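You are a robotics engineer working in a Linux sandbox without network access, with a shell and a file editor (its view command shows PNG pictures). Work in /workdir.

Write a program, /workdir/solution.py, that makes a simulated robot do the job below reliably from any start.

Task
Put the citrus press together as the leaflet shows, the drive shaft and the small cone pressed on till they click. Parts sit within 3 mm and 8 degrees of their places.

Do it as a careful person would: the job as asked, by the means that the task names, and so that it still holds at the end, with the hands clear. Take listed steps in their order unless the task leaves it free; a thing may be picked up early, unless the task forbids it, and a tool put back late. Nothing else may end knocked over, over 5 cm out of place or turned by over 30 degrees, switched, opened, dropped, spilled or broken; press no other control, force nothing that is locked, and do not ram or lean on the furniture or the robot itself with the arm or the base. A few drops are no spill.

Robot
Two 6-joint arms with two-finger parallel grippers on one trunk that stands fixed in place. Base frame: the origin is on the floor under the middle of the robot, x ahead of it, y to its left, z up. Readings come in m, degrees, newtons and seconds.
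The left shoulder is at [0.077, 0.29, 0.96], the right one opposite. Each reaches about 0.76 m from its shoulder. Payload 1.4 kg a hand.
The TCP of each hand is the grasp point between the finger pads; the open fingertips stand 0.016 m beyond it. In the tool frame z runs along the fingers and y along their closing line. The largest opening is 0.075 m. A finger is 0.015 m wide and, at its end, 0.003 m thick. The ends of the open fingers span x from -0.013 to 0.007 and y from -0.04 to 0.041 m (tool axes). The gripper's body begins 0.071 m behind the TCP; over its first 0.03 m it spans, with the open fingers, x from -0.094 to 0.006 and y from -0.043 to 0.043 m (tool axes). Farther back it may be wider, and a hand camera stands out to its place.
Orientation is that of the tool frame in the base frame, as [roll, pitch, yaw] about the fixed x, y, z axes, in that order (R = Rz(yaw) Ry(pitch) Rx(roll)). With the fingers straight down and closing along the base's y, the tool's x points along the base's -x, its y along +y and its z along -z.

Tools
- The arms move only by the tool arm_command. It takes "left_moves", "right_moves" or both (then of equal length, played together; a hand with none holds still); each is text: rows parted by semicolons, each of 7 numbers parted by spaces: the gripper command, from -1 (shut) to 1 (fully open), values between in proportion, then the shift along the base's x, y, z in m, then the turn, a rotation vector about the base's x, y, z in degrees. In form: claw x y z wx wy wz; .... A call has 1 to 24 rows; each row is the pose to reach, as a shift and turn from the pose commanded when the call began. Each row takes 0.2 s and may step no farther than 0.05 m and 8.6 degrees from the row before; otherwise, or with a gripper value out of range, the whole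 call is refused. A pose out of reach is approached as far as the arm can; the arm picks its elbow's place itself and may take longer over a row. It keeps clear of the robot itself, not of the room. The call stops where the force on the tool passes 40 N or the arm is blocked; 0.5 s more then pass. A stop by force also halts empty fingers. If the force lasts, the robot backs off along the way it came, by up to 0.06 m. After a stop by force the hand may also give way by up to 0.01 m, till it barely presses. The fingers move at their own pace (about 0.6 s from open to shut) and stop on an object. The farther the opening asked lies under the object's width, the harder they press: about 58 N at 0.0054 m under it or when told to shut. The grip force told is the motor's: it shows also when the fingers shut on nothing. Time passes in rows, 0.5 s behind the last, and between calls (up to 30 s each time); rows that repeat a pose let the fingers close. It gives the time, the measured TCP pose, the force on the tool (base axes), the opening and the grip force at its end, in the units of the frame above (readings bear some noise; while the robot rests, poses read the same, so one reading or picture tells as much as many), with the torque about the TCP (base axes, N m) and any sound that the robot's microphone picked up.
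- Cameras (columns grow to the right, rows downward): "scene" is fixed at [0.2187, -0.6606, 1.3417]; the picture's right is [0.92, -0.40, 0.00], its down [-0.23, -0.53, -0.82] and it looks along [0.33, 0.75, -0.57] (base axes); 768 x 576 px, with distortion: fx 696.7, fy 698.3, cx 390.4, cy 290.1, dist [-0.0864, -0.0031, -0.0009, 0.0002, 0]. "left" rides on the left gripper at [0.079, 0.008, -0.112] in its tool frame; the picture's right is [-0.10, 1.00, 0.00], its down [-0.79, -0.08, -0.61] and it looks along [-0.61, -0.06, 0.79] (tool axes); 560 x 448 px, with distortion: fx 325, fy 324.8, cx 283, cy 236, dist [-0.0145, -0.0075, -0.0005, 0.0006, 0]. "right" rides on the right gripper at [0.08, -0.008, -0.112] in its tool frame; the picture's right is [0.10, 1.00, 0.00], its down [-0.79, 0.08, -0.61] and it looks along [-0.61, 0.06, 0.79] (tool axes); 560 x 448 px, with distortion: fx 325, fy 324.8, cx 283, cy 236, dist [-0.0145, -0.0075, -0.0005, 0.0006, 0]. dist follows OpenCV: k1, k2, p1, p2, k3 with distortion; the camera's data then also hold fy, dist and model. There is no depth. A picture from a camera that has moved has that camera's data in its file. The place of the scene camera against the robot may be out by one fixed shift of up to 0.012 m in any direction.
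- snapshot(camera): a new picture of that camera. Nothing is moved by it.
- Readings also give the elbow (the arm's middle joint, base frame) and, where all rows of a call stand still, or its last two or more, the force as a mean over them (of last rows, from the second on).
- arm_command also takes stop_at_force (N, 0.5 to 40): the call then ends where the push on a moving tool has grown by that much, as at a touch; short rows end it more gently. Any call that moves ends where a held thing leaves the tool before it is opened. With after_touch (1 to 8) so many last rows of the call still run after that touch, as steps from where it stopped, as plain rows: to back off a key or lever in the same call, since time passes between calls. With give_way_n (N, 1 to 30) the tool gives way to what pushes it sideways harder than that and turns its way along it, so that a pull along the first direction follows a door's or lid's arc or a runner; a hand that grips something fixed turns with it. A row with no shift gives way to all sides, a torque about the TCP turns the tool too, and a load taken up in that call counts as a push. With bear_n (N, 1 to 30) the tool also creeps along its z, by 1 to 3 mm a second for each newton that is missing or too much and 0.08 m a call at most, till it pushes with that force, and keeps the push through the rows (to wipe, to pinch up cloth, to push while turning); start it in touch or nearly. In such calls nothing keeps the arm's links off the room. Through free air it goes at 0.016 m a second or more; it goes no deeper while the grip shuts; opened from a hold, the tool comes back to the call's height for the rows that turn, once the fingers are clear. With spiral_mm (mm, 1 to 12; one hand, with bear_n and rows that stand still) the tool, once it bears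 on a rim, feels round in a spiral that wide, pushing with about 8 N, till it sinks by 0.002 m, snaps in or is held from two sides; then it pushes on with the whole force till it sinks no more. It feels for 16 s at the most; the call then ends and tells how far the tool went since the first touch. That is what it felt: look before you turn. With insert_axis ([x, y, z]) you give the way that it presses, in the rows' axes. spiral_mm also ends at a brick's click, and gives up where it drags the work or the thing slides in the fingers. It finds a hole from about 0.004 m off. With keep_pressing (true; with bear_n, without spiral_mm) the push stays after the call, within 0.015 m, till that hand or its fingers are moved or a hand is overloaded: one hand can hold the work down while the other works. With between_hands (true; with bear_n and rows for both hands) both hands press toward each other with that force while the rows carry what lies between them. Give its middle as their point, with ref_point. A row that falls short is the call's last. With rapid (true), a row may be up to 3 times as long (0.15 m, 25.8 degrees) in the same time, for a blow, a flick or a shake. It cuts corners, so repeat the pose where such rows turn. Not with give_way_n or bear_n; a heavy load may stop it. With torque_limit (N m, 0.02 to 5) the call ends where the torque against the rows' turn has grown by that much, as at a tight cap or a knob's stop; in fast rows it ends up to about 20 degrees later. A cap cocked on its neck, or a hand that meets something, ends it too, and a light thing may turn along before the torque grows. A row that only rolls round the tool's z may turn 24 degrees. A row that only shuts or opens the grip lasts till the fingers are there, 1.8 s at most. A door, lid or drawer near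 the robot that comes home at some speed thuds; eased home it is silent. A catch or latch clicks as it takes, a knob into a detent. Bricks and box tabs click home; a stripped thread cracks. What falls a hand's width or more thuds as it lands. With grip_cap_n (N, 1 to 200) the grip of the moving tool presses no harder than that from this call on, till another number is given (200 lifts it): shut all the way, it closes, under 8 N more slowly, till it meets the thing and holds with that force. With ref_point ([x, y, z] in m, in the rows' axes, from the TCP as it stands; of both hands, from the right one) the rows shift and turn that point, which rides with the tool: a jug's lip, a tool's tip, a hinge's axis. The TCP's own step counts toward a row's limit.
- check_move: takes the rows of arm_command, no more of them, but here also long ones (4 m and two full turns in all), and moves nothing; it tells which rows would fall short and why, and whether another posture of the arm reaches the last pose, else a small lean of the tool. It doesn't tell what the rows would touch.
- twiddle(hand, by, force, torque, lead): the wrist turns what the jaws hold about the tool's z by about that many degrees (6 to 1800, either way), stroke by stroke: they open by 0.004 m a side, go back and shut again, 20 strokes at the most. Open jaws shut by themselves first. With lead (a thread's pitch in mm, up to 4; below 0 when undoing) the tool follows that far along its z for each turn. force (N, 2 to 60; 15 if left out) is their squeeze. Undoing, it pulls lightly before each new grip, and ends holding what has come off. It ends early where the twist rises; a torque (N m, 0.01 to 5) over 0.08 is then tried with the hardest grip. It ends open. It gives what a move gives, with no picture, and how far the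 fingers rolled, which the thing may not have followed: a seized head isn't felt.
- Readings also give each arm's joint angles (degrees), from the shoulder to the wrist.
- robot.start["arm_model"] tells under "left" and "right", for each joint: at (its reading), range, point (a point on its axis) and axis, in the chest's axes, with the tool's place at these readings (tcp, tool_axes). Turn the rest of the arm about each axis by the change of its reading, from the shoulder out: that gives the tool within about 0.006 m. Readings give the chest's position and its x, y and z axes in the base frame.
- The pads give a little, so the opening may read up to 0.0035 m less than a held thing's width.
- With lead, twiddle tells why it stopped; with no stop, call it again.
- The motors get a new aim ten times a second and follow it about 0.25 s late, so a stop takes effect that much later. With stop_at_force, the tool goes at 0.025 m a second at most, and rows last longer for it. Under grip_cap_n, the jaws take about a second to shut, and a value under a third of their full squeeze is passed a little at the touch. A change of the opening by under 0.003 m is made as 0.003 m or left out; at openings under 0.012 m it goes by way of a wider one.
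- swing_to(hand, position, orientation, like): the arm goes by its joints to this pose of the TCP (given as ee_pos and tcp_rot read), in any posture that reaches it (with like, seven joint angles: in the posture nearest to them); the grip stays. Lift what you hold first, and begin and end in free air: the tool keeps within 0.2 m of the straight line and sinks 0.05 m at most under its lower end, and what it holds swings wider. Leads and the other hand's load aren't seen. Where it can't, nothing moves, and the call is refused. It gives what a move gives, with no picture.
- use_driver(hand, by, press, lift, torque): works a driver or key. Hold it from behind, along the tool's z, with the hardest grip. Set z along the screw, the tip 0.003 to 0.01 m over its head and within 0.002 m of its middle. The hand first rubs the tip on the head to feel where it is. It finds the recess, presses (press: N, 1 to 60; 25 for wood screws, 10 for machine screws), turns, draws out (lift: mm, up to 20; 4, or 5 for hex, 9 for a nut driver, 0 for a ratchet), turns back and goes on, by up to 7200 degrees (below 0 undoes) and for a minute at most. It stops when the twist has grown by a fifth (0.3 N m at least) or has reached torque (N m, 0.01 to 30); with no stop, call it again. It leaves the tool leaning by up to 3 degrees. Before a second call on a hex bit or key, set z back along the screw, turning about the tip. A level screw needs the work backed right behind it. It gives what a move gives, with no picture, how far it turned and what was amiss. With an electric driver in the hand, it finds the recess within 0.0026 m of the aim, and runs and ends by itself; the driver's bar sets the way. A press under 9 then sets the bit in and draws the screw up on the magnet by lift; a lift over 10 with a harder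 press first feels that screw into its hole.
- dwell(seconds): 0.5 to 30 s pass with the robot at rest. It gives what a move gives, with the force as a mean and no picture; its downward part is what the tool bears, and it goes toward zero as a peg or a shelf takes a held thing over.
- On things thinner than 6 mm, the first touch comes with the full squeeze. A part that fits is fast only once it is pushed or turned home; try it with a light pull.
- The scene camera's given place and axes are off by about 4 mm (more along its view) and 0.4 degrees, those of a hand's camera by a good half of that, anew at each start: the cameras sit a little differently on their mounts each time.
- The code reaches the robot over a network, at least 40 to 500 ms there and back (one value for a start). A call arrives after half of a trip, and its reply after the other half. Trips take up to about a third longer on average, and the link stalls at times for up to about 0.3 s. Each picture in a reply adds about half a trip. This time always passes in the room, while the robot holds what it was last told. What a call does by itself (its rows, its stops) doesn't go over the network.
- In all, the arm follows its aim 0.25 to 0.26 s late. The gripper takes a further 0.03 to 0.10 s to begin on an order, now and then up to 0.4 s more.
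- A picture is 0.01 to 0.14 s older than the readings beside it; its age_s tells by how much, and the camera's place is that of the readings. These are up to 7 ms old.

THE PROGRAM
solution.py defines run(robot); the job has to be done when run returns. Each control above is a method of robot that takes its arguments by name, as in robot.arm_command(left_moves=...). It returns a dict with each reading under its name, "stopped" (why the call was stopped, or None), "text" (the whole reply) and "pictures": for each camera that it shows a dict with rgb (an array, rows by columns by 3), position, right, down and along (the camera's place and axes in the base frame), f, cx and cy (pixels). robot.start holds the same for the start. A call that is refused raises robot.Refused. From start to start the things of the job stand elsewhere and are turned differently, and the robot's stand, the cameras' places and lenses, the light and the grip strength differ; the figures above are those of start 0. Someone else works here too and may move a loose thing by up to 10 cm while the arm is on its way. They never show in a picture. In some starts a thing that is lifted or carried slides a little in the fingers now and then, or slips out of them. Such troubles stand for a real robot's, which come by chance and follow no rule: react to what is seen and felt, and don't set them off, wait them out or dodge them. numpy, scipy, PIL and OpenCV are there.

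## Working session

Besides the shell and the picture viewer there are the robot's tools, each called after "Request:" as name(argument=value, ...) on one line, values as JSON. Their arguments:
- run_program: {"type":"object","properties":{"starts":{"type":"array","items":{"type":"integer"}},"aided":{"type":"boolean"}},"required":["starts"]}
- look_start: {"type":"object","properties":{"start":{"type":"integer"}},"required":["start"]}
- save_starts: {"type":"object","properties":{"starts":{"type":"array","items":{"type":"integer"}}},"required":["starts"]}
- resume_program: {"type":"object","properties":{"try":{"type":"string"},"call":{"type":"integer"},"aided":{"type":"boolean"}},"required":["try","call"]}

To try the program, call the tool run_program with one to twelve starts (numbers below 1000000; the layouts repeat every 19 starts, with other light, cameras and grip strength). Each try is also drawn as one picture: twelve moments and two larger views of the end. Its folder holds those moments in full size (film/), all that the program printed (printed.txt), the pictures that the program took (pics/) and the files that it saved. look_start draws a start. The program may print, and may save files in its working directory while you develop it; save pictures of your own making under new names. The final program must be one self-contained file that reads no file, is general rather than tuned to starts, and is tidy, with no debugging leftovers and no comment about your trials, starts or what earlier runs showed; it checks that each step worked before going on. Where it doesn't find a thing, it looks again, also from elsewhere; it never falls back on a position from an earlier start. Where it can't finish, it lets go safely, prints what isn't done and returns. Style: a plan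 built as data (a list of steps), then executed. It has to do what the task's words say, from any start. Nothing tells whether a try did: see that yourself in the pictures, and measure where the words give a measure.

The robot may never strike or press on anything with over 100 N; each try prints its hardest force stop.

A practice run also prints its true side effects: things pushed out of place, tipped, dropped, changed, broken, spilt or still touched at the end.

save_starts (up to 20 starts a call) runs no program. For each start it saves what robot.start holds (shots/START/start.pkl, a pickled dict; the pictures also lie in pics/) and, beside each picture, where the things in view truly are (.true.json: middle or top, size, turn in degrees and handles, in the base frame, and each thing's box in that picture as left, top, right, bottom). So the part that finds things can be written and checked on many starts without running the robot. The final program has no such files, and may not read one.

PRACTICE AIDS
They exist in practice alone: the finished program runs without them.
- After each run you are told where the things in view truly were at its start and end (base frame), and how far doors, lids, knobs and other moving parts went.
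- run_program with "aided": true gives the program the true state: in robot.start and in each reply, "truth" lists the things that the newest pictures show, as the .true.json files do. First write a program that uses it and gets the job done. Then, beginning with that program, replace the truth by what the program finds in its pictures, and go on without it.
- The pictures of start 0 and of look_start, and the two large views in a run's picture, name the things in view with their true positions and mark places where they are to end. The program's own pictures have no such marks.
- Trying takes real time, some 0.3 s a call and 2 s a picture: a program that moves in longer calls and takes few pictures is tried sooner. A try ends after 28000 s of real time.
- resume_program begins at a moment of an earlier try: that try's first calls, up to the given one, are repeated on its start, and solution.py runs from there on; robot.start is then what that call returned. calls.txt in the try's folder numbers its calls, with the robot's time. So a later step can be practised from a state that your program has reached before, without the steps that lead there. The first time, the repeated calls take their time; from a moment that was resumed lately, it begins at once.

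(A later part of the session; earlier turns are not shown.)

```bash
cd /workdir; cat dev/src/10_math.py dev/src/20_shapes.py
```

```text
"""Puts the citrus press together as its leaflet shows.

The arms' readings are too coarse for the fits, so the program keeps a Kalman
filter of the arms' errors and the parts' poses, and feeds it by fitting edge
models of the parts to the pictures. PLAN lists the assembly steps; each one is
picked, set in its place and then checked by eye.
"""
import copy
from collections import Counter
from contextlib import suppress
from dataclasses import dataclass, replace
from functools import cached_property
from itertools import product

import cv2
import numpy as np
from scipy.spatial import ConvexHull
from scipy.spatial.transform import Rotation

MM = 0.001
DEG = np.pi / 180
X, Y, Z = np.eye(3)
TABLE = 0.74


class Trouble(Exception):
    """Something went otherwise than planned; the step is taken up again from what is seen then."""


# ---------------------------------------------------------------- poses

def pose(position=(0, 0, 0), rotvec=(0, 0, 0)):
    T = np.eye(4)
    T[:3, :3] = cv2.Rodrigues(np.array(rotvec, float))[0]
    T[:3, 3] = position
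    return T


def turn(axis, degrees):
    return pose(rotvec=axis * degrees * DEG)


def rotvec(T):
    return Rotation.from_matrix(T[:3, :3]).as_rotvec()


def offset(T):
    """The shift and the rotation vector of a pose, as six numbers."""
    return np.r_[T[:3, 3], rotvec(T)]


def inverse(T):
    return np.linalg.inv(T)


def gap(start, end):
    """The shift and the turn from one pose to another, in the room's axes."""
    return np.r_[end[:3, 3] - start[:3, 3], rotvec(end @ inverse(start))]


def moved(T, step):
    return pose(T[:3, 3] + step[:3], step[3:]) @ pose(rotvec=rotvec(T))


def raised(T, height):
    return pose(height * Z) @ T


def carry(T, points):
    return points @ T[:3, :3].T + T[:3, 3]


def adjoint(T):
    """Takes a small shift and turn from the frame T to the frame that T is given in."""
    A = np.zeros((6, 6))
    A[:3, :3] = A[3:, 3:] = T[:3, :3]
    A[:3, 3:] = np.cross(T[:3, 3], T[:3, :3].T).T
    return A


def heading(T):
    return np.arctan2(T[1, 0] - T[0, 1], T[0, 0] + T[1, 1]) / DEG


def upright(T):
    return pose(T[:3, 3], heading(T) * DEG * Z)


def tilt(T):
    return np.arccos(np.clip(T[2, 2], -1, 1)) / DEG


def wrap(degrees, period=360):
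    return (degrees + period / 2) % period - period / 2


def variance(side, height, lean, spin):
    """Covariance of a pose from standard deviations in mm and degrees."""
    return np.diag(np.square([side * MM, side * MM, height * MM, lean * DEG, lean * DEG, spin * DEG]))


# ---------------------------------------------------------------- arm kinematics

SIDE = {'left': 1, 'right': -1}
OTHER = {'left': 'right', 'right': 'left'}
JOINT_LOW = np.array([-148, -88, 16, -88, 2, -118.0])
JOINT_HIGH = np.array([173, 118, 175, 88, 178, 118.0])
UPPER_ARM, FOREARM, WRIST = np.array([0, 0, 0.264]), np.array([0.245, 0, 0.06]), np.array([0, 0, -0.074])
FLANGE_TO_TCP = pose((-0.044, 0, -0.1663)) @ turn(Y, 180)
FULL_OPENING = 0.075
STIFFNESS = np.array([80, 80, 80, 10, 10, 10]) * DEG       # N m for each degree that a joint trails its command


def shoulder(hand):
    return np.array([0.06, 0.3 * SIDE[hand], 0.96])


def joint_axes(hand):
    return -SIDE[hand] * Z, Y, Y, Y, SIDE[hand] * X, SIDE[hand] * Z


def link_poses(hand, joints):
    """The frames of the six joints and of the TCP."""
    links = shoulder(hand), 0.02 * X, UPPER_ARM, FOREARM, WRIST, (0, 0, 0)
    frames = [np.eye(4)]
    for link, axis, angle in zip(links, joint_axes(hand), joints - np.array([0, 0, 90, 90, 90, 0])):
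        frames.append(frames[-1] @ pose(link, axis * angle * DEG))
    return frames[1:] + [frames[-1] @ FLANGE_TO_TCP]


def joint_twists(hand, links):
    """For each joint, the shift and turn that it gives the tool, in the room's frame."""
    axes = np.array([T[:3, :3] @ axis for T, axis in zip(links, joint_axes(hand))])
    return np.c_[np.cross([T[:3, 3] for T in links[:6]], axes), axes]


def between(hand, start, goal, stride):
    """Joint angles from start to goal, so close that the TCP steps no farther than stride and 6 degrees."""
    path = [link_poses(hand, joints)[-1] for joints in np.linspace(start, goal, 7)]
    steps = np.array([gap(a, b) for a, b in zip(path, path[1:])]).reshape(-1, 2, 3)
    count = 6 * (np.linalg.norm(steps, axis=2) / (stride, 6 * DEG)).max()
    return np.linspace(start, goal, int(count) + 2)[1:]


def joints_for(hand, tcp):
    """Joint angles for a TCP pose; out of reach, the elbow's angle falls below its range."""
    flange = tcp @ inverse(FLANGE_TO_TCP)
    wrist = flange[:3, 3] - shoulder(hand)
    swing = np.arctan2(wrist[1], wrist[0]) / DEG
    G = turn(Z, -swing) @ flange
    pitch, roll, spin = np.arctan2(G[0, 2], G[2, 2]), -np.arcsin(G[1, 2]), np.arctan2(G[1, 0], G[1, 1])
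    out = np.hypot(wrist[0], wrist[1]) - 0.02 - WRIST[2] * np.sin(pitch)
    up = wrist[2] - WRIST[2] * np.cos(pitch)
    upper, fore = UPPER_ARM[2], np.linalg.norm(FOREARM)
    bend = np.arccos(np.clip((out ** 2 + up ** 2 - upper ** 2 - fore ** 2) / (2 * upper * fore), -1, 1))
    lift = np.arctan2(out, up) - np.arctan2(fore * np.sin(bend), upper + fore * np.cos(bend))
    elbow = bend + np.arctan2(FOREARM[2], FOREARM[0])
    side = SIDE[hand]
    return np.array([-side * swing * DEG, lift, elbow, pitch + np.pi - lift - elbow,
                     np.pi / 2 + side * roll, side * spin]) / DEG


def joint_room(joints):
    """Degrees left to the nearest joint limit; an arm close to stretched counts as close to one."""
    room = np.minimum(joints - JOINT_LOW, JOINT_HIGH - joints)
    room[2] *= 0.4
    return room.min()


def hand_pose(position, yaw, lean):
    """Fingers down, closing across the direction yaw and leaning forward along it."""
    return pose(position, Z * yaw * DEG) @ turn(Y, 180 - lean)


def bearing(hand, point):
    return np.arctan2(point[1] - shoulder(hand)[1], point[0] - shoulder(hand)[0]) / DEG


# ---------------------------------------------------------------- shapes (given in mm)

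def box(xs, ys, zs, yaw=0):
    return carry(turn(Z, yaw), np.array([(x, y, z) for x in xs for y in ys for z in zs], float))


def box_edges(*boxes):
    return [b[[i, i + k]] for b in boxes for i in range(8) for k in (1, 2, 4) if not i & k]


def arc(radius, height, start, end, count):
    angles = np.linspace(start, end, count) * DEG
    return np.c_[radius * np.cos(angles), radius * np.sin(angles), np.full(count, height)]


class Shape:
    """A turned body with convex blocks on it.

    A row of the profile holds radius, height, how well that circle shows as an edge, and how
    well the outline from there to the next row does. Lines are further edges that show.
    """

    def __init__(self, profile=(), blocks=(), lines=(), clear=False, grow=0.0):
        rows = np.array(profile, float).reshape(-1, 4)
        self.profile, self.circle_weight, self.side_weight = rows[:, :2] * MM, rows[:, 2], rows[:, 3]
        steps = np.diff(self.profile, axis=0)
        self.normals = steps[:, ::-1] * (1, -1) / np.linalg.norm(steps, axis=1)[:, None]
        self.hulls = [ConvexHull(np.array(block) * MM) for block in blocks]
        self.planes = [np.unique(hull.equations.round(7), axis=0) for hull in self.hulls]
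        self.segments = np.array([pair for line in lines for pair in zip(line[:-1], line[1:])]).reshape(-1, 2, 3) * MM
        self.clear, self.grow = clear, grow * MM
        corners = np.vstack([arc(r, z, 0, 315, 8) for r, z in self.profile] + [hull.points for hull in self.hulls])
        self.middle = (corners.min(0) + corners.max(0)) / 2
        self.size = np.linalg.norm(corners - self.middle, axis=1).max()
        self.height = corners[:, 2].max()
        self.radius = self.profile[:, 0].max(initial=0)
        self.reach = np.hypot(corners[:, 0], corners[:, 1]).max()

    def edges(self, eye, spacing):
        """Points on the edges as seen from eye: places, directions, weights, and which are on lines."""
        found = []
        for (r, z), weight in zip(self.profile, self.circle_weight):
            if weight:
                points = arc(r, z, 0, 360, int(np.clip(2 * np.pi * r / spacing, 12, 100)) + 1)[1:]
                found.append((points, np.cross(Z, points) / r, weight, False))
        straight = [(a, b, 1.0, True) for a, b in self.segments]
        distance, azimuth = np.hypot(eye[0], eye[1]) + 1e-9, np.arctan2(eye[1], eye[0])
        for i in np.nonzero(self.side_weight)[0]:
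            (r0, z0), (r1, z1), (nr, nz) = self.profile[i], self.profile[i + 1], self.normals[i]
            cosine = (r0 - nz * (eye[2] - z0) / nr) / distance
            if abs(cosine) < 1:
                for angle in azimuth + np.arccos(cosine) * np.array([1, -1]):
                    out = np.array([np.cos(angle), np.sin(angle), 0])
                    straight.append((r0 * out + z0 * Z, r1 * out + z1 * Z, self.side_weight[i], False))
        for a, b, weight, is_line in straight:
            length = np.linalg.norm(b - a)
            count = int(np.clip(length / spacing * (1.4 if is_line else 1), 1, 24))
            along = (np.arange(count)[:, None] + 1) / (count + 1)
            found.append((a + along * (b - a), np.tile((b - a) / length, (count, 1)), weight, is_line))
        return (np.vstack([f[0] for f in found]), np.vstack([f[1] for f in found]),
                *(np.concatenate([np.full(len(f[0]), f[k]) for f in found]) for k in (2, 3)))

    def hides(self, points, eye):
        """Which of the points lie behind this shape, seen from eye."""
        length = np.linalg.norm(eye - points, axis=1)
        rays = (eye - points) / length[:, None]
        hit = np.zeros(len(points), bool)
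        miss = np.linalg.norm(np.cross(self.middle - points, rays), axis=1)
        near = np.nonzero(miss < self.size + self.grow)[0]
        if len(near):
            with np.errstate(all='ignore'):
                if len(self.profile) and not self.clear:
                    hit[near] = self.profile_hit(points[near], rays[near])
                for planes in self.planes:
                    rate = rays[near] @ planes[:, :3].T
                    t = (self.grow - 0.2 * MM - planes[:, 3] - points[near] @ planes[:, :3].T) / rate
                    enter = np.where(rate < 0, t, 0).max(1)
                    leave = np.where(rate >= 0, t, np.inf).min(1)
                    hit[near] |= (enter < leave) & (leave < length[near])
        return hit

    def profile_hit(self, points, rays):
        pp, pr, rr = ((a[:, :2] * b[:, :2]).sum(1) for a, b in ((points, points), (points, rays), (rays, rays)))
        outward = np.r_[self.normals[:1], self.normals[:-1] + self.normals[1:], self.normals[-1:]].clip(-1, 1)
        core = self.profile - 0.2 * MM * outward
        hit = np.zeros(len(points), bool)
        for (r0, z0), (r1, z1), nz in zip(core[:-1], core[1:], self.normals[:, 1]):
            if abs(nz) > 0.99:
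                t = (z0 - points[:, 2]) / rays[:, 2]
                square = pp + 2 * t * pr + t * t * rr
                hit |= (t > 0.6 * MM) & ((square - r0 ** 2) * (square - r1 ** 2) < 0)
                continue
            slope = (r1 - r0) / (z1 - z0)
            e, g = r0 + slope * (points[:, 2] - z0), slope * rays[:, 2]
            a, b, c = rr - g * g, pr - e * g, pp - e * e
            root = np.sqrt(b * b - a * c)
            for t in ((root - b) / a, (-root - b) / a):
                z = points[:, 2] + t * rays[:, 2]
                hit |= (t > 0.6 * MM) & ((z - z0) * (z - z1) < 0)
        return hit

    def distance(self, points):
        """Distance of each point from the surface, negative inside."""
        best = np.full(len(points), np.inf)
        if len(self.profile):
            spot = np.c_[np.hypot(points[:, 0], points[:, 1]), points[:, 2]][:, None]
            start, step = self.profile, np.roll(self.profile, -1, axis=0) - self.profile
            along = (((spot - start) * step).sum(2) / (step ** 2).sum(1)).clip(0, 1)
            best = np.linalg.norm(spot - start - along[..., None] * step, axis=2).min(1)
            with np.errstate(all='ignore'):
                level = (spot[..., 1] - start[:, 1]) / step[:, 1]
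                crossed = (level >= 0) & (level < 1) & (start[:, 0] + level * step[:, 0] > spot[..., 0])
            best[crossed.sum(1) % 2 == 1] *= -1
        for planes in self.planes:
            best = np.minimum(best, (points @ planes[:, :3].T + planes[:, 3]).max(1))
        return best

    def skin(self, spacing):
        """Points spread over the surface."""
        points = [arc(r, z, 0, 360, int(7 * r / spacing) + 3) for r, z in self.profile]
        for hull in self.hulls:
            for corners in hull.points[hull.simplices]:
                n = int(np.ptp(corners, axis=0).max() / spacing * 1.5) + 1
                points.append(np.array([(i, j, n - i - j) for i in range(n + 1) for j in range(n + 1 - i)]) @ corners / n)
        points = np.vstack(points)
        return points[np.unique(np.rint(points / spacing), axis=0, return_index=True)[1]]


def finger(side):
    def section(z, back, thick):
        return box((back, 7), (0, side * thick), (z,))
    tip, neck, knee, root = section(15.5, -5.5, 2.8), section(-11.4, -28, 7.5), section(-30, -46, 15), section(-57, -94, 26)
    outer = np.array([(6.5, 2.9, 14.6), (6.5, 7.5, -11.4), (7, 25.9, -57)]) * (1, side, 1)
    inner = np.array([(6.8, 0.4, 16.6), (-5.7, -0.3, 14.6), (-38.2, 1.2, -22)]) * (1, side, 1)
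    return Shape(blocks=[np.r_[tip, neck], np.r_[neck, knee], np.r_[knee, root, section(-72, -94, 26)]],
                 lines=[outer, inner], grow=1.2)


FINGERS = {1: finger(1), -1: finger(-1)}
PALM = Shape(blocks=[box((-94, 8), (-52, 52), (-100, -61)), box((-80, -8), (-36, 36), (-205, -100))], grow=2)
CAMERA = Shape(blocks=[carry(turn(Y, -38), box((-12, 12), (-21, 21), (-12, 12))) + (88, 0, -124),
                       box((-8, 80), (-6, 6), (-150, -135))], grow=2)
ARM_LINKS = {1: Shape(blocks=[box((-40, 40), (-45, 45), (-40, 304))], grow=8),
             2: Shape(blocks=[box((-40, 280), (-40, 40), (-10, 100))], grow=8),
             3: Shape(blocks=[box((-45, 45), (-40, 40), (-110, 35))], grow=8)}
STAND = Shape(blocks=[np.r_[box((-80, 172), (-420, 420), (828, 892)), box((-80, 150), (-420, 420), (740,))]])

STUB = box((-4, 4), (-4, 4), (50, 63))
LABEL = np.r_[arc(55.2, 16, -121, -59, 9), arc(55.2, 30, -59, -121, 9), arc(55.2, 16, -121, -121, 1)]
SQUARE = box((-5, 5), (-5, 5), (66.3, 90.3))
HANDLE = [box((48.5, 71.5), (-6.8, 6.8), (42, 49.8)), box((65.5, 71), (-6.8, 6.8), (12, 42))]
BLADES = [box(xs, (-1.4, 1.4), zs, yaw) for yaw in (0, 90, 180, 270)
          for xs, zs in (((12, 27), (15, 24)), ((14.6, 37), (0, 15)))]
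WIPER_HOLE = arc(7.5, 27, 45, 405, 5)

SHAPES = {
    'base': Shape([(0, 0, 0, 0), (51, 0, 0, 0), (55.1, 6, 1, 1), (55.1, 40, 0, 1), (53, 50, 0, 1), (53, 57, 1, 0),
                   (50.3, 57, .5, 0), (48.7, 54.8, .5, 0), (48.7, 50, 1, 0), (0, 50, 0, 0)],
                  [STUB], box_edges(STUB) + [LABEL]),
    'shaft holder': Shape([(0, 0, 0, 0), (26, 0, 1, 1), (26, 5.2, 1, 0), (13.8, 5.2, 1, 1), (13.8, 22, 1, 0),
                           (10.4, 22, 1, 0), (10.4, 5, 0, 0), (0, 5, 0, 0)]),
    'drive shaft': Shape([(0, 0, 0, 0), (9, 0, 1, 1), (9, 66.3, 1, 0), (0, 66.3, 0, 0)], [SQUARE], box_edges(SQUARE)),
    'seal ring': Shape([(9.7, 0, 0, 0), (15, 0.3, 1, 1), (15, 10.5, 1, 0), (9.6, 10.5, 1, 0), (9.6, 0.3, 1, 0)]),
    'jug': Shape([(15.7, 0, 0, 0), (48, 0, 0, 0), (48, 3.5, 1, 1), (48, 51.6, 1, 0), (45.3, 51.6, 1, 0),
                  (45.3, 3.5, 1, 0), (18.6, 3.5, 0, 1), (18.6, 43.6, 1, 0), (15.6, 43.6, 1, 0), (15.6, 3.5, 1, 0)],
                 HANDLE, box_edges(*HANDLE), clear=True),
    'strainer': Shape([(9.7, 0, 0, 0), (43.5, 0, 1, 0), (44.5, 7, 0, 0), (50.8, 7, 1, 1), (50.8, 23.7, 1, 0),
                       (48, 23.7, 1, 0), (48, 10, 1, 0), (40.4, 10, 1, 0), (40.4, 3, 0, 0), (13.2, 3, 1, 1),
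                       (13.2, 18, 1, 0), (9.6, 18, 1, 0), (9.6, 0.1, 0, 0)]),
    'wiper': Shape([(5.4, 15, 0, 0), (12, 15, 1, 1), (12, 27, 1, 0), (5.4, 27, 0, 0)],
                   BLADES, box_edges(*BLADES) + [WIPER_HOLE]),
    'small cone': Shape([(0, 0, 0, 0), (24.5, 0, 1, 0), (24.5, 2.8, 1, 0), (21, 2.8, 1, 1), (21, 13.6, 1, .4),
                         (16.3, 23, 0, .4), (9.1, 33, 0, .4), (2.8, 38, 0, 0), (0, 38, 0, 0)]),
    'large cone': Shape([(0, 0, 0, 0), (29, 0, 1, 1), (29, 12.2, 1, .4), (23.8, 26, 0, .4), (14.1, 41, 0, .4),
                         (3.5, 49.5, 0, 0), (0, 49.5, 0, 0)]),
    'dust cover': Shape([(0, 0, 0, 0), (45, 0, 1, 0), (47, 9, 0, 0), (51.3, 10.2, 1, 0), (47.3, 10.2, 1, 1),
                         (47.3, 62.2, 1, 1), (35, 78.3, 1, 0), (11, 78.3, 1, 1), (11, 92.4, 1, 0), (9.2, 94.4, 1, 0),
                         (0, 94.4, 0, 0)], clear=True),
    'yoghurt dome': Shape([(0, 0, 0, 0), (92.5, 0, .5, .5), (92.5, 49.5, 1, 0), (82, 63, 1, 0), (12.5, 63, 0, 1),
                           (12.5, 84, 1, 0), (0, 84, 0, 0)], clear=True),
}


def arm_bodies(hand, joints, tcp, opening):
    """The shapes of one arm with their poses."""
    links = link_poses(hand, joints)
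    return ([(FINGERS[side], tcp @ pose(side * opening / 2 * Y)) for side in FINGERS] + [(PALM, tcp), (CAMERA, tcp)]
            + [(shape, links[i]) for i, shape in ARM_LINKS.items()])
```

```bash
cd /workdir; cat dev/src/30_belief.py dev/src/40_vision.py
```

```text
# ---------------------------------------------------------------- what is known, and how well

JOINT_ERRORS = np.array([0.8, 1.2, 1.2, 2.5, 2.5, 2.5, 0.08]) * DEG
SWING_PLAY = 0.21 * DEG
PINCH = pose((0.002, 0, 0.01))
SAG = variance(2.5, 2.5, 0.5, 0.5)


class Belief:
    """An iterated Kalman filter over a tree of frames.

    Each frame has a pose in its parent's frame and six error terms. The root of an arm has seven
    instead: the offsets of its joints and the play of the first one.
    """

    def __init__(self):
        self.parent, self.local, self.slot = {}, {}, {}
        self.joints, self.slack, self.opening = {}, {}, {}
        self.cov = np.zeros((0, 0))

    def copy(self):
        twin = copy.copy(self)
        twin.__dict__ = {key: value.copy() for key, value in self.__dict__.items()}
        return twin

    def put(self, name, parent, local, cov):
        """Adds a frame, or starts it afresh."""
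        if name not in self.slot:
            self.slot[name] = slice(len(self.cov), len(self.cov) + len(cov))
            self.cov = np.pad(self.cov, (0, len(cov)))
        slot = self.slot[name]
        self.parent[name], self.local[name] = parent, local
        self.cov[slot] = self.cov[:, slot] = 0
        self.cov[slot, slot] = cov

    def forget(self, name):
        self.parent.pop(name, None)

    def knows(self, name):
        return name in self.parent and (self.parent[name] is None or self.knows(self.parent[name]))

    def loosen(self, name, cov):
        self.cov[self.slot[name], self.slot[name]] += cov

    def add_arm(self, hand, tcp, opening):
        self.put(hand + ' arm', None, np.r_[np.zeros(6), SWING_PLAY], np.diag(JOINT_ERRORS ** 2))
        self.put(hand, hand + ' arm', np.eye(4), SAG)
        self.joints[hand], self.slack[hand], self.opening[hand] = joints_for(hand, tcp), 0.0, opening

    def follow(self, hand, tcp, opening):
        """Takes in new readings. The part of the error that depends on the posture fades with the motion."""
        joints = joints_for(hand, tcp)
        step = joints - self.joints[hand]
        self.opening[hand] = opening
        if np.abs(step).max() < 0.02:
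            return
        slack = np.clip(self.slack[hand] - step[0] / 0.3, -0.5, 0.5)
        kept = np.exp(-0.5 * step @ step / 50 ** 2)
        slot = self.slot[hand]
        self.cov[slot] *= kept
        self.cov[:, slot] *= kept
        self.loosen(hand, SAG * (1 - kept ** 2) + variance(0.25 + 0.4 * abs(slack - self.slack[hand]), 0.25, 0.06, 0.1))
        rest = offset(self.local[hand]) * kept
        self.local[hand], self.joints[hand], self.slack[hand] = pose(rest[:3], rest[3:]), joints, slack

    def joint_errors(self, hand):
        errors = self.local[hand + ' arm'] / DEG
        return errors[:6] + np.eye(6)[0] * errors[6] * self.slack[hand]

    def reading_for(self, hand, tcp):
        """The joint readings at which the TCP truly has this pose."""
        return joints_for(hand, tcp @ inverse(self.local[hand])) - self.joint_errors(hand)

    def tcp_at(self, hand, joints):
        return link_poses(hand, joints + self.joint_errors(hand))[-1] @ self.local[hand]

    def linearised(self, name):
        """A frame's pose in the room and how each error term moves it."""
        slope = np.zeros((6, len(self.cov)))
        if name is None:
            return np.eye(4), slope
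        if name.endswith(' arm'):
            hand = name.split()[0]
            links = link_poses(hand, self.joints[hand] + self.joint_errors(hand))
            twists = joint_twists(hand, links)
            slope[:, self.slot[name]] = np.r_[twists, twists[:1] * self.slack[hand]].T
            return links[-1], slope
        T, slope = self.linearised(self.parent[name])
        T = T @ self.local[name]
        slope[:, self.slot[name]] += adjoint(T)
        return T, slope

    def relative(self, name, frame):
        """The pose of name in frame, and how the error terms move it in its own axes."""
        (T, slope), (origin, origin_slope) = self.linearised(name), self.linearised(frame)
        return inverse(origin) @ T, adjoint(inverse(T)) @ (slope - origin_slope)

    def where(self, name, frame=None):
        if frame:
            return inverse(self.where(frame)) @ self.where(name)
        if name in SIDE:
            return self.tcp_at(name, self.joints[name])
        if name and name not in self.parent:
            raise Trouble(f'the {name} is not where it was')
        return self.where(self.parent[name]) @ self.local[name] if name else np.eye(4)

    def doubt(self, name, frame):
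        slope = self.relative(name, frame)[1]
        return slope @ self.cov @ slope.T

    def attach(self, name, parent):
        """Lets a frame ride with another parent from now on."""
        local, slope = self.relative(name, parent)
        change = np.eye(len(self.cov))
        change[self.slot[name]] = slope
        self.parent[name], self.local[name], self.cov = parent, local, change @ self.cov @ change.T

    def respin(self, name, degrees):
        """Turns a frame about its own axis."""
        change = np.eye(len(self.cov))
        change[self.slot[name], self.slot[name]] = adjoint(turn(Z, -degrees))
        self.local[name], self.cov = self.local[name] @ turn(Z, degrees), change @ self.cov @ change.T

    def grip(self, name, hand):
        """Lets a thing ride with the hand, whose fingers have centred it between them."""
        self.attach(name, hand)
        local = self.local[name] = self.local[name].copy()
        pinch = local[:3, 3] + local[:3, 2] * (inverse(local) @ PINCH)[2, 3]
        local[1, 3] -= pinch[1]
        self.loosen(name, variance(0.3, 0.3, 0.7, 1.5))

    def sliding(self, name, shift, pivot):
        """The doubt that comes of a held thing's sliding and pivoting between the pads."""
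        change = adjoint(inverse(self.local[name]) @ PINCH)
        spreads = [shift * MM, 0.3 * MM, shift * MM, 0.2 * DEG, pivot * DEG, 0.2 * DEG]
        return change @ np.diag(np.square(spreads)) @ change.T

    def shifted(self, errors):
        twin = self.copy()
        for name in self.parent:
            e = errors[self.slot[name]]
            twin.local[name] = self.local[name] + e if len(e) == 7 else self.local[name] @ pose(e[:3], e[3:])
        return twin

    def told(self, name, frame, at, info, pull=np.zeros(6), noise=np.zeros((6, 6)), rounds=3):
        """The belief after a measurement of name in frame, given in information form round the pose at.

        Also gives the squared Mahalanobis length of the change.
        """
        errors, result = np.zeros(len(self.cov)), self
        for _ in range(rounds):
            T, slope = result.relative(name, frame)
            cross = self.cov @ slope.T
            blend = np.linalg.inv(np.eye(6) + info @ (slope @ cross + noise))
            force = blend @ (pull - info @ (offset(inverse(at) @ T) - slope @ errors))
            errors = cross @ force
            result = self.shifted(errors)
        cov = self.cov - cross @ blend @ info @ cross.T
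        result.cov = (cov + cov.T) / 2
        return result, force @ slope @ errors

    def things(self):
        return [name for name in SHAPES if self.knows(name)]

    def bodies(self):
        """Every shape that can hide or be hit, as (owner, shape, pose)."""
        found = [(name, SHAPES[name], self.where(name)) for name in self.things()] + [('stand', STAND, np.eye(4))]
        for hand, joints in self.joints.items():
            found += [(hand, shape, T) for shape, T in arm_bodies(hand, joints, self.where(hand), self.opening[hand])]
        return found


# ---------------------------------------------------------------- pictures

# Log ratios red/green and green/blue with their spreads, then the range of log brightness against the table's.
COLOURS = {
    'wood': (0.21, 0.29, 0.07, 0.09, -9, 9),
    'red': (1.0, 0.13, 0.3, 0.22, -9, 9),
    'orange': (0.55, 0.62, 0.17, 0.22, -9, 9),
    'yellow': (0.2, 1.3, 0.14, 0.4, -9, 9),
    'green': (-0.36, 0.8, 0.22, 0.35, -9, 9),
    'white': (0.01, 0.03, 0.07, 0.09, 0.1, 9),
    'glass': (0.05, 0.08, 0.07, 0.09, -0.6, 0.45),
    'dark': (0.07, 0.08, 0.14, 0.16, -9, -0.35),
}
# Level slices through each thing that show its colour: colour, inner and outer radius, height.
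SLICES = {
    'base': [('white', 8, 45, 51)],
    'shaft holder': [('white', 15, 25, 5)],
    'drive shaft': [('dark', 0, 6, 30), ('dark', 0, 6, 55), ('dark', 0, 4, 78)],
    'seal ring': [('red', 10.5, 14, 8)],
    'jug': [('glass', 0, 44, 20)],
    'strainer': [('green', 40, 49, 12), ('green', 12, 40, 4)],
    'wiper': [('orange', 7, 11, 24)],
    'small cone': [('green', 0, 18, 12)],
    'large cone': [('yellow', 0, 25, 12)],
    'dust cover': [('glass', 0, 44, 40), ('white', 0, 8, 88)],
    'yoghurt dome': [('glass', 0, 85, 25), ('white', 0, 9, 80)],
}
# Things that aren't round: the turn after which they look the same, and coloured spots that tell their heading.
HEADINGS = {
    'base': (360, 'dark', arc(55.6, 23, -118, -62, 9)),
    'drive shaft': (90, 'dark', arc(7, 90.6, 45, 315, 4)),
    'jug': (360, 'green', np.array([(x, 0, 50) for x in (52, 57, 62, 67, 70)])),
    'wiper': (90, 'orange', np.r_[arc(20, 24.4, 0, 270, 4), arc(25, 24.4, 0, 270, 4), arc(34, 15.4, 0, 270, 4)]),
}
# How much of its outline a thing usually shows where it is.
SHARPNESS = {'base': .7, 'strainer': .68, 'large cone': .7, 'seal ring': .74, 'small cone': .66, 'wiper': .54,
             'shaft holder': .68, 'drive shaft': .6, 'dust cover': .48, 'jug': .42, 'yoghurt dome': .42,
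             'left': .8, 'right': .8}
TRACKED, FOUND = 0.6, 0.75
HEADING_STEP = 5
CELL = 2 * MM
GRID = np.stack(np.meshgrid(np.arange(0.1, 0.8, CELL), np.arange(-0.42, 0.42, CELL), [TABLE], indexing='ij'), -1)[:, :, 0]
FIT_NOISE = variance(0.12, 0.12, 0.12, 0.3)
LYING_LOOSE = variance(7, 0.2, 0.1, 8)


@dataclass
class Outline:
    """The visible edge points of a thing in a picture."""
    pixels: np.ndarray
    normals: np.ndarray
    weights: np.ndarray
    on_line: np.ndarray
    flow: np.ndarray        # how each pixel moves with the thing's pose

    def slopes(self):
        return np.einsum('ni,nij->nj', self.normals, self.flow)


class View:
    """One picture, and the ways to find and measure things in it."""

    def __init__(self, camera, picture):
        self.camera, self.lens, self.data = camera, camera + ' lens', picture
        rgb = picture['rgb'].astype(np.float32)
        self.image = cv2.GaussianBlur(rgb, (0, 0), 0.6)
        soft = cv2.GaussianBlur(rgb, (0, 0), 1.0)
        self.gx, self.gy = cv2.Sobel(soft, -1, 1, 0, scale=0.125), cv2.Sobel(soft, -1, 0, 1, scale=0.125)
        logs = np.log(self.image + 8)
        self.tone = np.dstack([logs[..., 0] - logs[..., 1], logs[..., 1] - logs[..., 2], logs.mean(2)])
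        wood = self.likeness(self.tone, 'wood') > 0.7
        self.tone[..., 2] -= np.median(self.tone[..., 2][wood]) if wood.sum() > 2000 else 4.8

    @staticmethod
    def likeness(tone, colour):
        a, b, spread_a, spread_b, darkest, brightest = COLOURS[colour]
        gap = ((tone[..., 0] - a) / spread_a) ** 2 + ((tone[..., 1] - b) / spread_b) ** 2
        gap += ((tone[..., 2] - tone[..., 2].clip(darkest, brightest)) / 0.12) ** 2
        return 1 / (1 + (gap / 2) ** 2)

    def pixel(self, points):
        depth = np.maximum(points[..., 2], 1e-3)
        x, y = points[..., 0] / depth, points[..., 1] / depth
        k1, k2, p1, p2 = self.data['dist'][:4]
        r2 = np.minimum(x * x + y * y, 2)
        gain = 1 + k1 * r2 + k2 * r2 * r2
        return np.stack([self.data['f'] * (x * gain + 2 * p1 * x * y + p2 * (r2 + 2 * x * x)) + self.data['cx'],
                         self.data['fy'] * (y * gain + p1 * (r2 + 2 * y * y) + 2 * p2 * x * y) + self.data['cy']], -1)

    @staticmethod
    def sample(image, pixels):
        at = pixels.reshape(len(pixels), -1, 2).astype(np.float32)
        values = cv2.remap(image, at[..., 0], at[..., 1], cv2.INTER_CUBIC, borderMode=cv2.BORDER_REPLICATE)
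        return values.reshape(*pixels.shape[:-1], -1)

    def framed(self, pixels):
        return ((pixels > 3) & (pixels < np.array(self.image.shape[1::-1]) - 4)).all(-1)

    def visible(self, belief, name, points, through_itself=False):
        """Which points of a thing are in the picture with nothing known before them."""
        lens, T = belief.where(self.lens), belief.where(name)
        points = carry(T, points)
        seen = self.framed(self.pixel(carry(inverse(lens), points)))
        for owner, shape, frame in belief.bodies():
            own_camera = owner == self.camera and shape is CAMERA
            if seen.any() and not own_camera and not (through_itself and owner == name):
                into = inverse(frame)
                seen[seen] = ~shape.hides(carry(into, points[seen]), carry(into, lens[:3, 3]))
        return seen

    def outline(self, belief, name):
        T = belief.where(name, self.lens)
        spacing = 4 * np.linalg.norm(T[:3, 3]) / self.data['f']
        if name in SIDE:
            both = [FINGERS[side].edges(Z, spacing) for side in FINGERS]
            points, along, weights, on_line = (np.concatenate(pair) for pair in zip(*both))
            points[:, 1] += np.repeat(list(FINGERS), len(points) // 2) * belief.opening[name] / 2
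        else:
            points, along, weights, on_line = SHAPES[name].edges(inverse(T)[:3, 3], spacing)
        seen = self.visible(belief, name, points, through_itself=name in SIDE)
        if seen.sum() < 12:
            return None
        points, along = points[seen], along[seen]
        pixels = self.pixel(carry(T, points))
        flow = np.stack([(self.pixel(carry(T, points + 1e-5 * e)) - pixels) * 1e5 for e in (X, Y, Z)], 2)
        tangents = np.einsum('nij,nj->ni', flow, along)
        normals = tangents[:, ::-1] * (-1, 1) / (np.linalg.norm(tangents, axis=1)[:, None] + 1e-9)
        return Outline(pixels, normals, weights[seen], on_line[seen],
                       np.concatenate([flow, np.cross(points[:, None], flow)], 2))

    def match(self, outline, window):
        """For each edge point, how far along its normal the picture's edge lies, and how surely."""
        steps = np.arange(-np.ceil(2.5 * window) - 1.5, np.ceil(2.5 * window) + 1.6, 0.5)
        across = outline.pixels[:, None] + steps[:, None] * outline.normals[:, None]
        tangents = outline.normals[:, None, ::-1] * (1, -1)
        profile = sum(self.sample(self.image, across + k * tangents) for k in (-1, 0, 1)) / 3
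        rise = np.linalg.norm(profile[:, 2:] - profile[:, :-2], axis=2)
        a, b, c = rise[:, :-2], rise[:, 1:-1], rise[:, 2:]
        peak = (b > a) & (b >= c)
        places = steps[2:-2] + peak * 0.25 * (a - c) / np.minimum(a - 2 * b + c, -1e-3)
        strength = peak * b * b / (b * b + 36) * np.sqrt(b / (rise.max(1, keepdims=True) + 1e-6))
        strength *= np.exp(-0.5 * (places / window) ** 2)
        total = strength.sum(1)
        return (strength * places).sum(1) / (total + 1e-9), total / (total + 0.15)

    def edginess(self, pixels, normals, reach=0):
        """How clearly the picture has an edge across each normal, for every shift up to reach pixels."""
        steps = np.arange(-reach, reach + 1)
        u, v = np.rint(pixels).astype(int).T
        rows = (v[:, None, None] + steps[:, None]).clip(0, self.image.shape[0] - 1)
        columns = (u[:, None, None] + steps).clip(0, self.image.shape[1] - 1)
        gx, gy, (nx, ny) = self.gx[rows, columns], self.gy[rows, columns], normals.T.astype(np.float32)[..., None, None, None]
        across, along = ((gx * nx + gy * ny) ** 2).sum(3), ((gx * ny - gy * nx) ** 2).sum(3)
        return across / (across + 4 * along + 16)

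    def colour_share(self, belief, name, colour, points, through_itself=True):
        """How much the visible ones of these points have the colour, and how many are visible."""
        points = points[self.visible(belief, name, points, through_itself)]
        if not len(points):
            return 0.0, 0
        tone = self.sample(self.tone, self.pixel(carry(belief.where(name, self.lens), points)))
        return self.likeness(tone, colour).mean(), len(points)

    def told(self, belief, guess, name, outline, gaps, sureness, window):
        """The belief after measuring the gaps between the picture's edges and the outline of the guess."""
        weights = outline.weights * sureness
        weights = weights / (1 + weights.sum() / 50) / (0.55 * window) ** 2
        slopes = outline.slopes()
        return belief.told(name, self.lens, guess.where(name, self.lens), slopes.T @ (slopes * weights[:, None]),
                           slopes.T @ (weights * gaps), FIT_NOISE, rounds=2)

    def refine(self, belief, guess, name, windows):
        """Pulls the outline onto the picture's edges. Gives the new belief and the quality of the fit."""
        for window in windows:
            outline = self.outline(guess, name)
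            if outline is None:
                return belief, 0.0
            gaps, sureness = self.match(outline, window)
            guess, surprise = self.told(belief, guess, name, outline, gaps, sureness, window)
        fitting = self.edginess(outline.pixels, outline.normals)[:, 0, 0] * np.exp(-0.5 * (gaps / 0.7) ** 2)
        share = fitting @ outline.weights / (outline.weights.sum() + 2)
        return guess, share / SHARPNESS[name] / (1 + (surprise / 40) ** 2)

    def fit(self, belief, name):
        """Seeks a thing as far round its believed place as the doubt allows. Gives the belief and the quality."""
        outline = self.outline(belief, name)
        if outline is None:
            return belief, None
        doubt = belief.doubt(name, self.lens)
        flow = outline.flow.mean(0)
        spread = flow @ doubt @ flow.T + np.eye(2)
        slopes = outline.slopes() - outline.normals @ flow
        warp = np.sqrt(np.einsum('ni,ij,nj->n', slopes, doubt, slopes).mean())
        windows = [w for w in (4, 3, 2.2, 1.6) if w < 1.5 * warp] + [1.5, 1.2, 0.9, 0.7, 0.7]
        reach = int(min(3 * np.sqrt(spread.diagonal().max()), 60))
        if reach < 5:
            return self.refine(belief, belief, name, windows)
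        some = slice(None, None, 1 + len(outline.pixels) // 120)
        score = np.average(self.edginess(outline.pixels[some], outline.normals[some], reach), 0, outline.weights[some])
        score = cv2.GaussianBlur(score, (0, 0), np.clip(warp / 2, 0.3, 2))
        shifts = np.dstack(np.meshgrid(*[np.arange(-reach, reach + 1)] * 2))
        score /= 1 + (np.einsum('rci,ij,rcj->rc', shifts, np.linalg.inv(spread), shifts) / 16) ** 2
        results = []
        for row, column in peaks(score, 3, 3, 0.75):
            gaps = outline.normals @ shifts[row, column]
            guess = self.told(belief, belief, name, outline, gaps, 1.0, 2 + 3 * warp)[0]
            results.append(self.refine(belief, guess, name, windows))
        return max(results, key=lambda result: result[1], default=(belief, 0.0))

    def colour_fit(self, belief, name):
        """How far a thing has its own colours, with the table's round it, from 0 to 1."""
        shares = [self.colour_share(belief, name, colour, slice_points(*disc)) for colour, *disc in SLICES[name]]
        own = np.mean([share for share, count in shares if count] or [1.0])
        around = arc(SHAPES[name].radius / MM + 7, 0, 0, 350, 36) * MM
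        wood, count = self.colour_share(belief, name, 'wood', around, through_itself=False)
        return min(1, own / 0.6) * (1 if belief.parent[name] or count < 6 else min(1, wood / 0.35))

    def bare(self, belief, name):
        """How much bare table shows where a thing should be."""
        wood, count = self.colour_share(belief, name, 'wood', slice_points(*SLICES[name][0][1:]))
        return wood * min(1, count / 16)

    def socket_heading(self, belief, name):
        """The heading of the dark square in a thing's underside, from its fourth moment; None if there is none."""
        spots = np.add.outer(*np.outer((1, 1j), np.arange(-11, 11.1, 0.25)))
        points = np.dstack([spots.real, spots.imag, np.zeros(spots.shape)]) * MM
        green = self.sample(self.image, self.pixel(carry(belief.where(name, self.lens), points)))[..., 1]
        dark = ((np.percentile(green, 60) - green) / (np.percentile(green, 60) - green.min() + 1) * 1.4 - 0.2).clip(0, 1)
        area = dark.sum() / 16
        moment = (dark * (spots - np.average(spots, weights=dark + 1e-9)) ** 4).sum() / 16
        return np.angle(-moment) / 4 / DEG if 60 < area < 160 and abs(moment) > area ** 3 / 150 else None

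    def heading_votes(self, belief, name):
        """For each heading of the thing in the room, how much the picture of it and its riders speaks for it."""
        angles = np.arange(0, HEADINGS[name][0], HEADING_STEP) - heading(belief.where(name))
        guess, votes = belief.copy(), np.zeros(len(angles))
        for member, (period, colour, spots) in HEADINGS.items():
            if name in (member, belief.parent.get(member)):
                for k, angle in enumerate(angles[:period // HEADING_STEP]):
                    guess.local[name] = belief.local[name] @ turn(Z, angle)
                    outline = self.outline(guess, member)
                    if outline and outline.on_line.any():
                        edges = self.edginess(outline.pixels[outline.on_line], outline.normals[outline.on_line]) - 0.3
                        share, count = self.colour_share(guess, member, colour, spots * MM, through_itself=False)
                        votes[k::period // HEADING_STEP] += edges.sum() + (share - 0.4) * count / len(spots) * len(edges) / 2
        return votes

    def candidates(self, belief, name, level):
        """Places on the table over which, at a level, the picture shows the thing's colours and circles."""
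        into = inverse(belief.where(self.lens))

        def plan_view(image, height):
            pixels = self.pixel(carry(into, GRID + (level + height) * Z))
            return self.sample(image, pixels) * self.framed(pixels)[..., None].astype(np.float32)

        shape = SHAPES[name]
        steps = np.arange(-int(shape.radius / CELL) - 2, int(shape.radius / CELL) + 3) * CELL
        dx, dy = np.meshgrid(steps, steps, indexing='ij')
        radius, angle = np.hypot(dx, dy), np.arctan2(dy, dx)
        colour_score = circle_score = 0
        for colour, inner, outer, height in SLICES[name]:
            disc = (radius >= inner * MM) & (radius <= outer * MM)
            colour_score += cv2.filter2D(self.likeness(plan_view(self.tone, height * MM), colour), -1, disc / disc.sum())
        for (r, z), weight in zip(shape.profile, shape.circle_weight):
            if weight:
                above = plan_view(self.image, z)
                gx, gy = cv2.Sobel(above, -1, 0, 1, scale=0.125), cv2.Sobel(above, -1, 1, 0, scale=0.125)
                norm = (gx * gx + gy * gy).sum(2) + 16
                ring = np.exp(-0.5 * ((radius - r) / CELL) ** 2)
                ring *= weight / shape.circle_weight.sum() / ring.sum()
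                circle_score += cv2.filter2D((gx * gx - gy * gy).sum(2) / norm, -1, ring * np.cos(2 * angle))
                circle_score += cv2.filter2D(2 * (gx * gy).sum(2) / norm, -1, ring * np.sin(2 * angle))
        score = colour_score / len(SLICES[name]) * (circle_score + 0.1)
        for other in belief.things():
            if other != name and belief.parent[other] is None:
                apart = np.linalg.norm(GRID[..., :2] - belief.where(other)[:2, 3], axis=2)
                score[apart < SHAPES[other].radius + shape.radius - 12 * MM] = 0
        return [GRID[spot] for spot in peaks(score, 4, 4, 0.4) if score[spot] > 0.03]

    def try_at(self, belief, name, parent, local, cov):
        """Fits a thing that may be near the given pose. Gives the belief and the quality."""
        trial, mark = belief.copy(), landmark(belief, name)
        trial.put(name, parent, local, cov)
        fitted, quality = self.fit(trial, mark)
        if quality and name in HEADINGS:
            spin = self.heading_votes(fitted, name).argmax() * HEADING_STEP - heading(trial.where(name))
            trial.put(name, parent, local @ turn(Z, spin), cov)
            fitted, quality = self.fit(trial, mark)
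        return fitted, quality and quality * self.colour_fit(fitted, mark)

    def find(self, belief, name):
        """Seeks a thing anywhere on the table. Gives the belief and the quality."""
        mark = landmark(belief, name)
        places = self.candidates(belief, mark, 0 if mark == name else belief.local[mark][2, 3])
        results = [self.try_at(belief, name, None, pose(place), LYING_LOOSE) for place in places]
        return max((result for result in results if result[1]), key=lambda result: result[1], default=(belief, 0.0))


def landmark(belief, name):
    """What a thing is best known by: the strainer covers the base once it is on."""
    return 'strainer' if belief.parent.get('strainer') == name else name


def slice_points(inner, outer, height):
    return MM * np.vstack([arc(r, height, 0, 330, 12) for r in np.linspace(inner, outer, 3)])


def peaks(score, count, apart, share):
    """The highest local maxima of a map that reach a share of its top, as (row, column)."""
    score = score.astype(np.float32)
    tops = (score >= cv2.dilate(score, np.ones((2 * apart + 1,) * 2))) & (score > share * score.max())
    return sorted(zip(*np.nonzero(tops)), key=lambda spot: -score[spot])[:count]


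def read_pose(reading, hand):
    return pose(reading[hand + '_ee_pos'], Rotation.from_euler('xyz', reading[hand + '_tcp_rot'], degrees=True).as_rotvec())


def first_belief(start):
    belief = Belief()
    for camera, picture in start['pictures'].items():
        axes = np.array([picture['right'], picture['down'], picture['along']]).T
        lens = pose(picture['position'], Rotation.from_matrix(axes).as_rotvec())
        if camera in SIDE:
            tcp = read_pose(start, camera)
            belief.add_arm(camera, tcp, start[camera + '_grip_width'])
            belief.put(camera + ' lens', camera, inverse(tcp) @ lens, variance(2.2, 2.2, 0.2, 0.2))
        else:
            belief.put(camera + ' lens', None, lens, variance(7, 8, 0.4, 0.4))
    return belief
```

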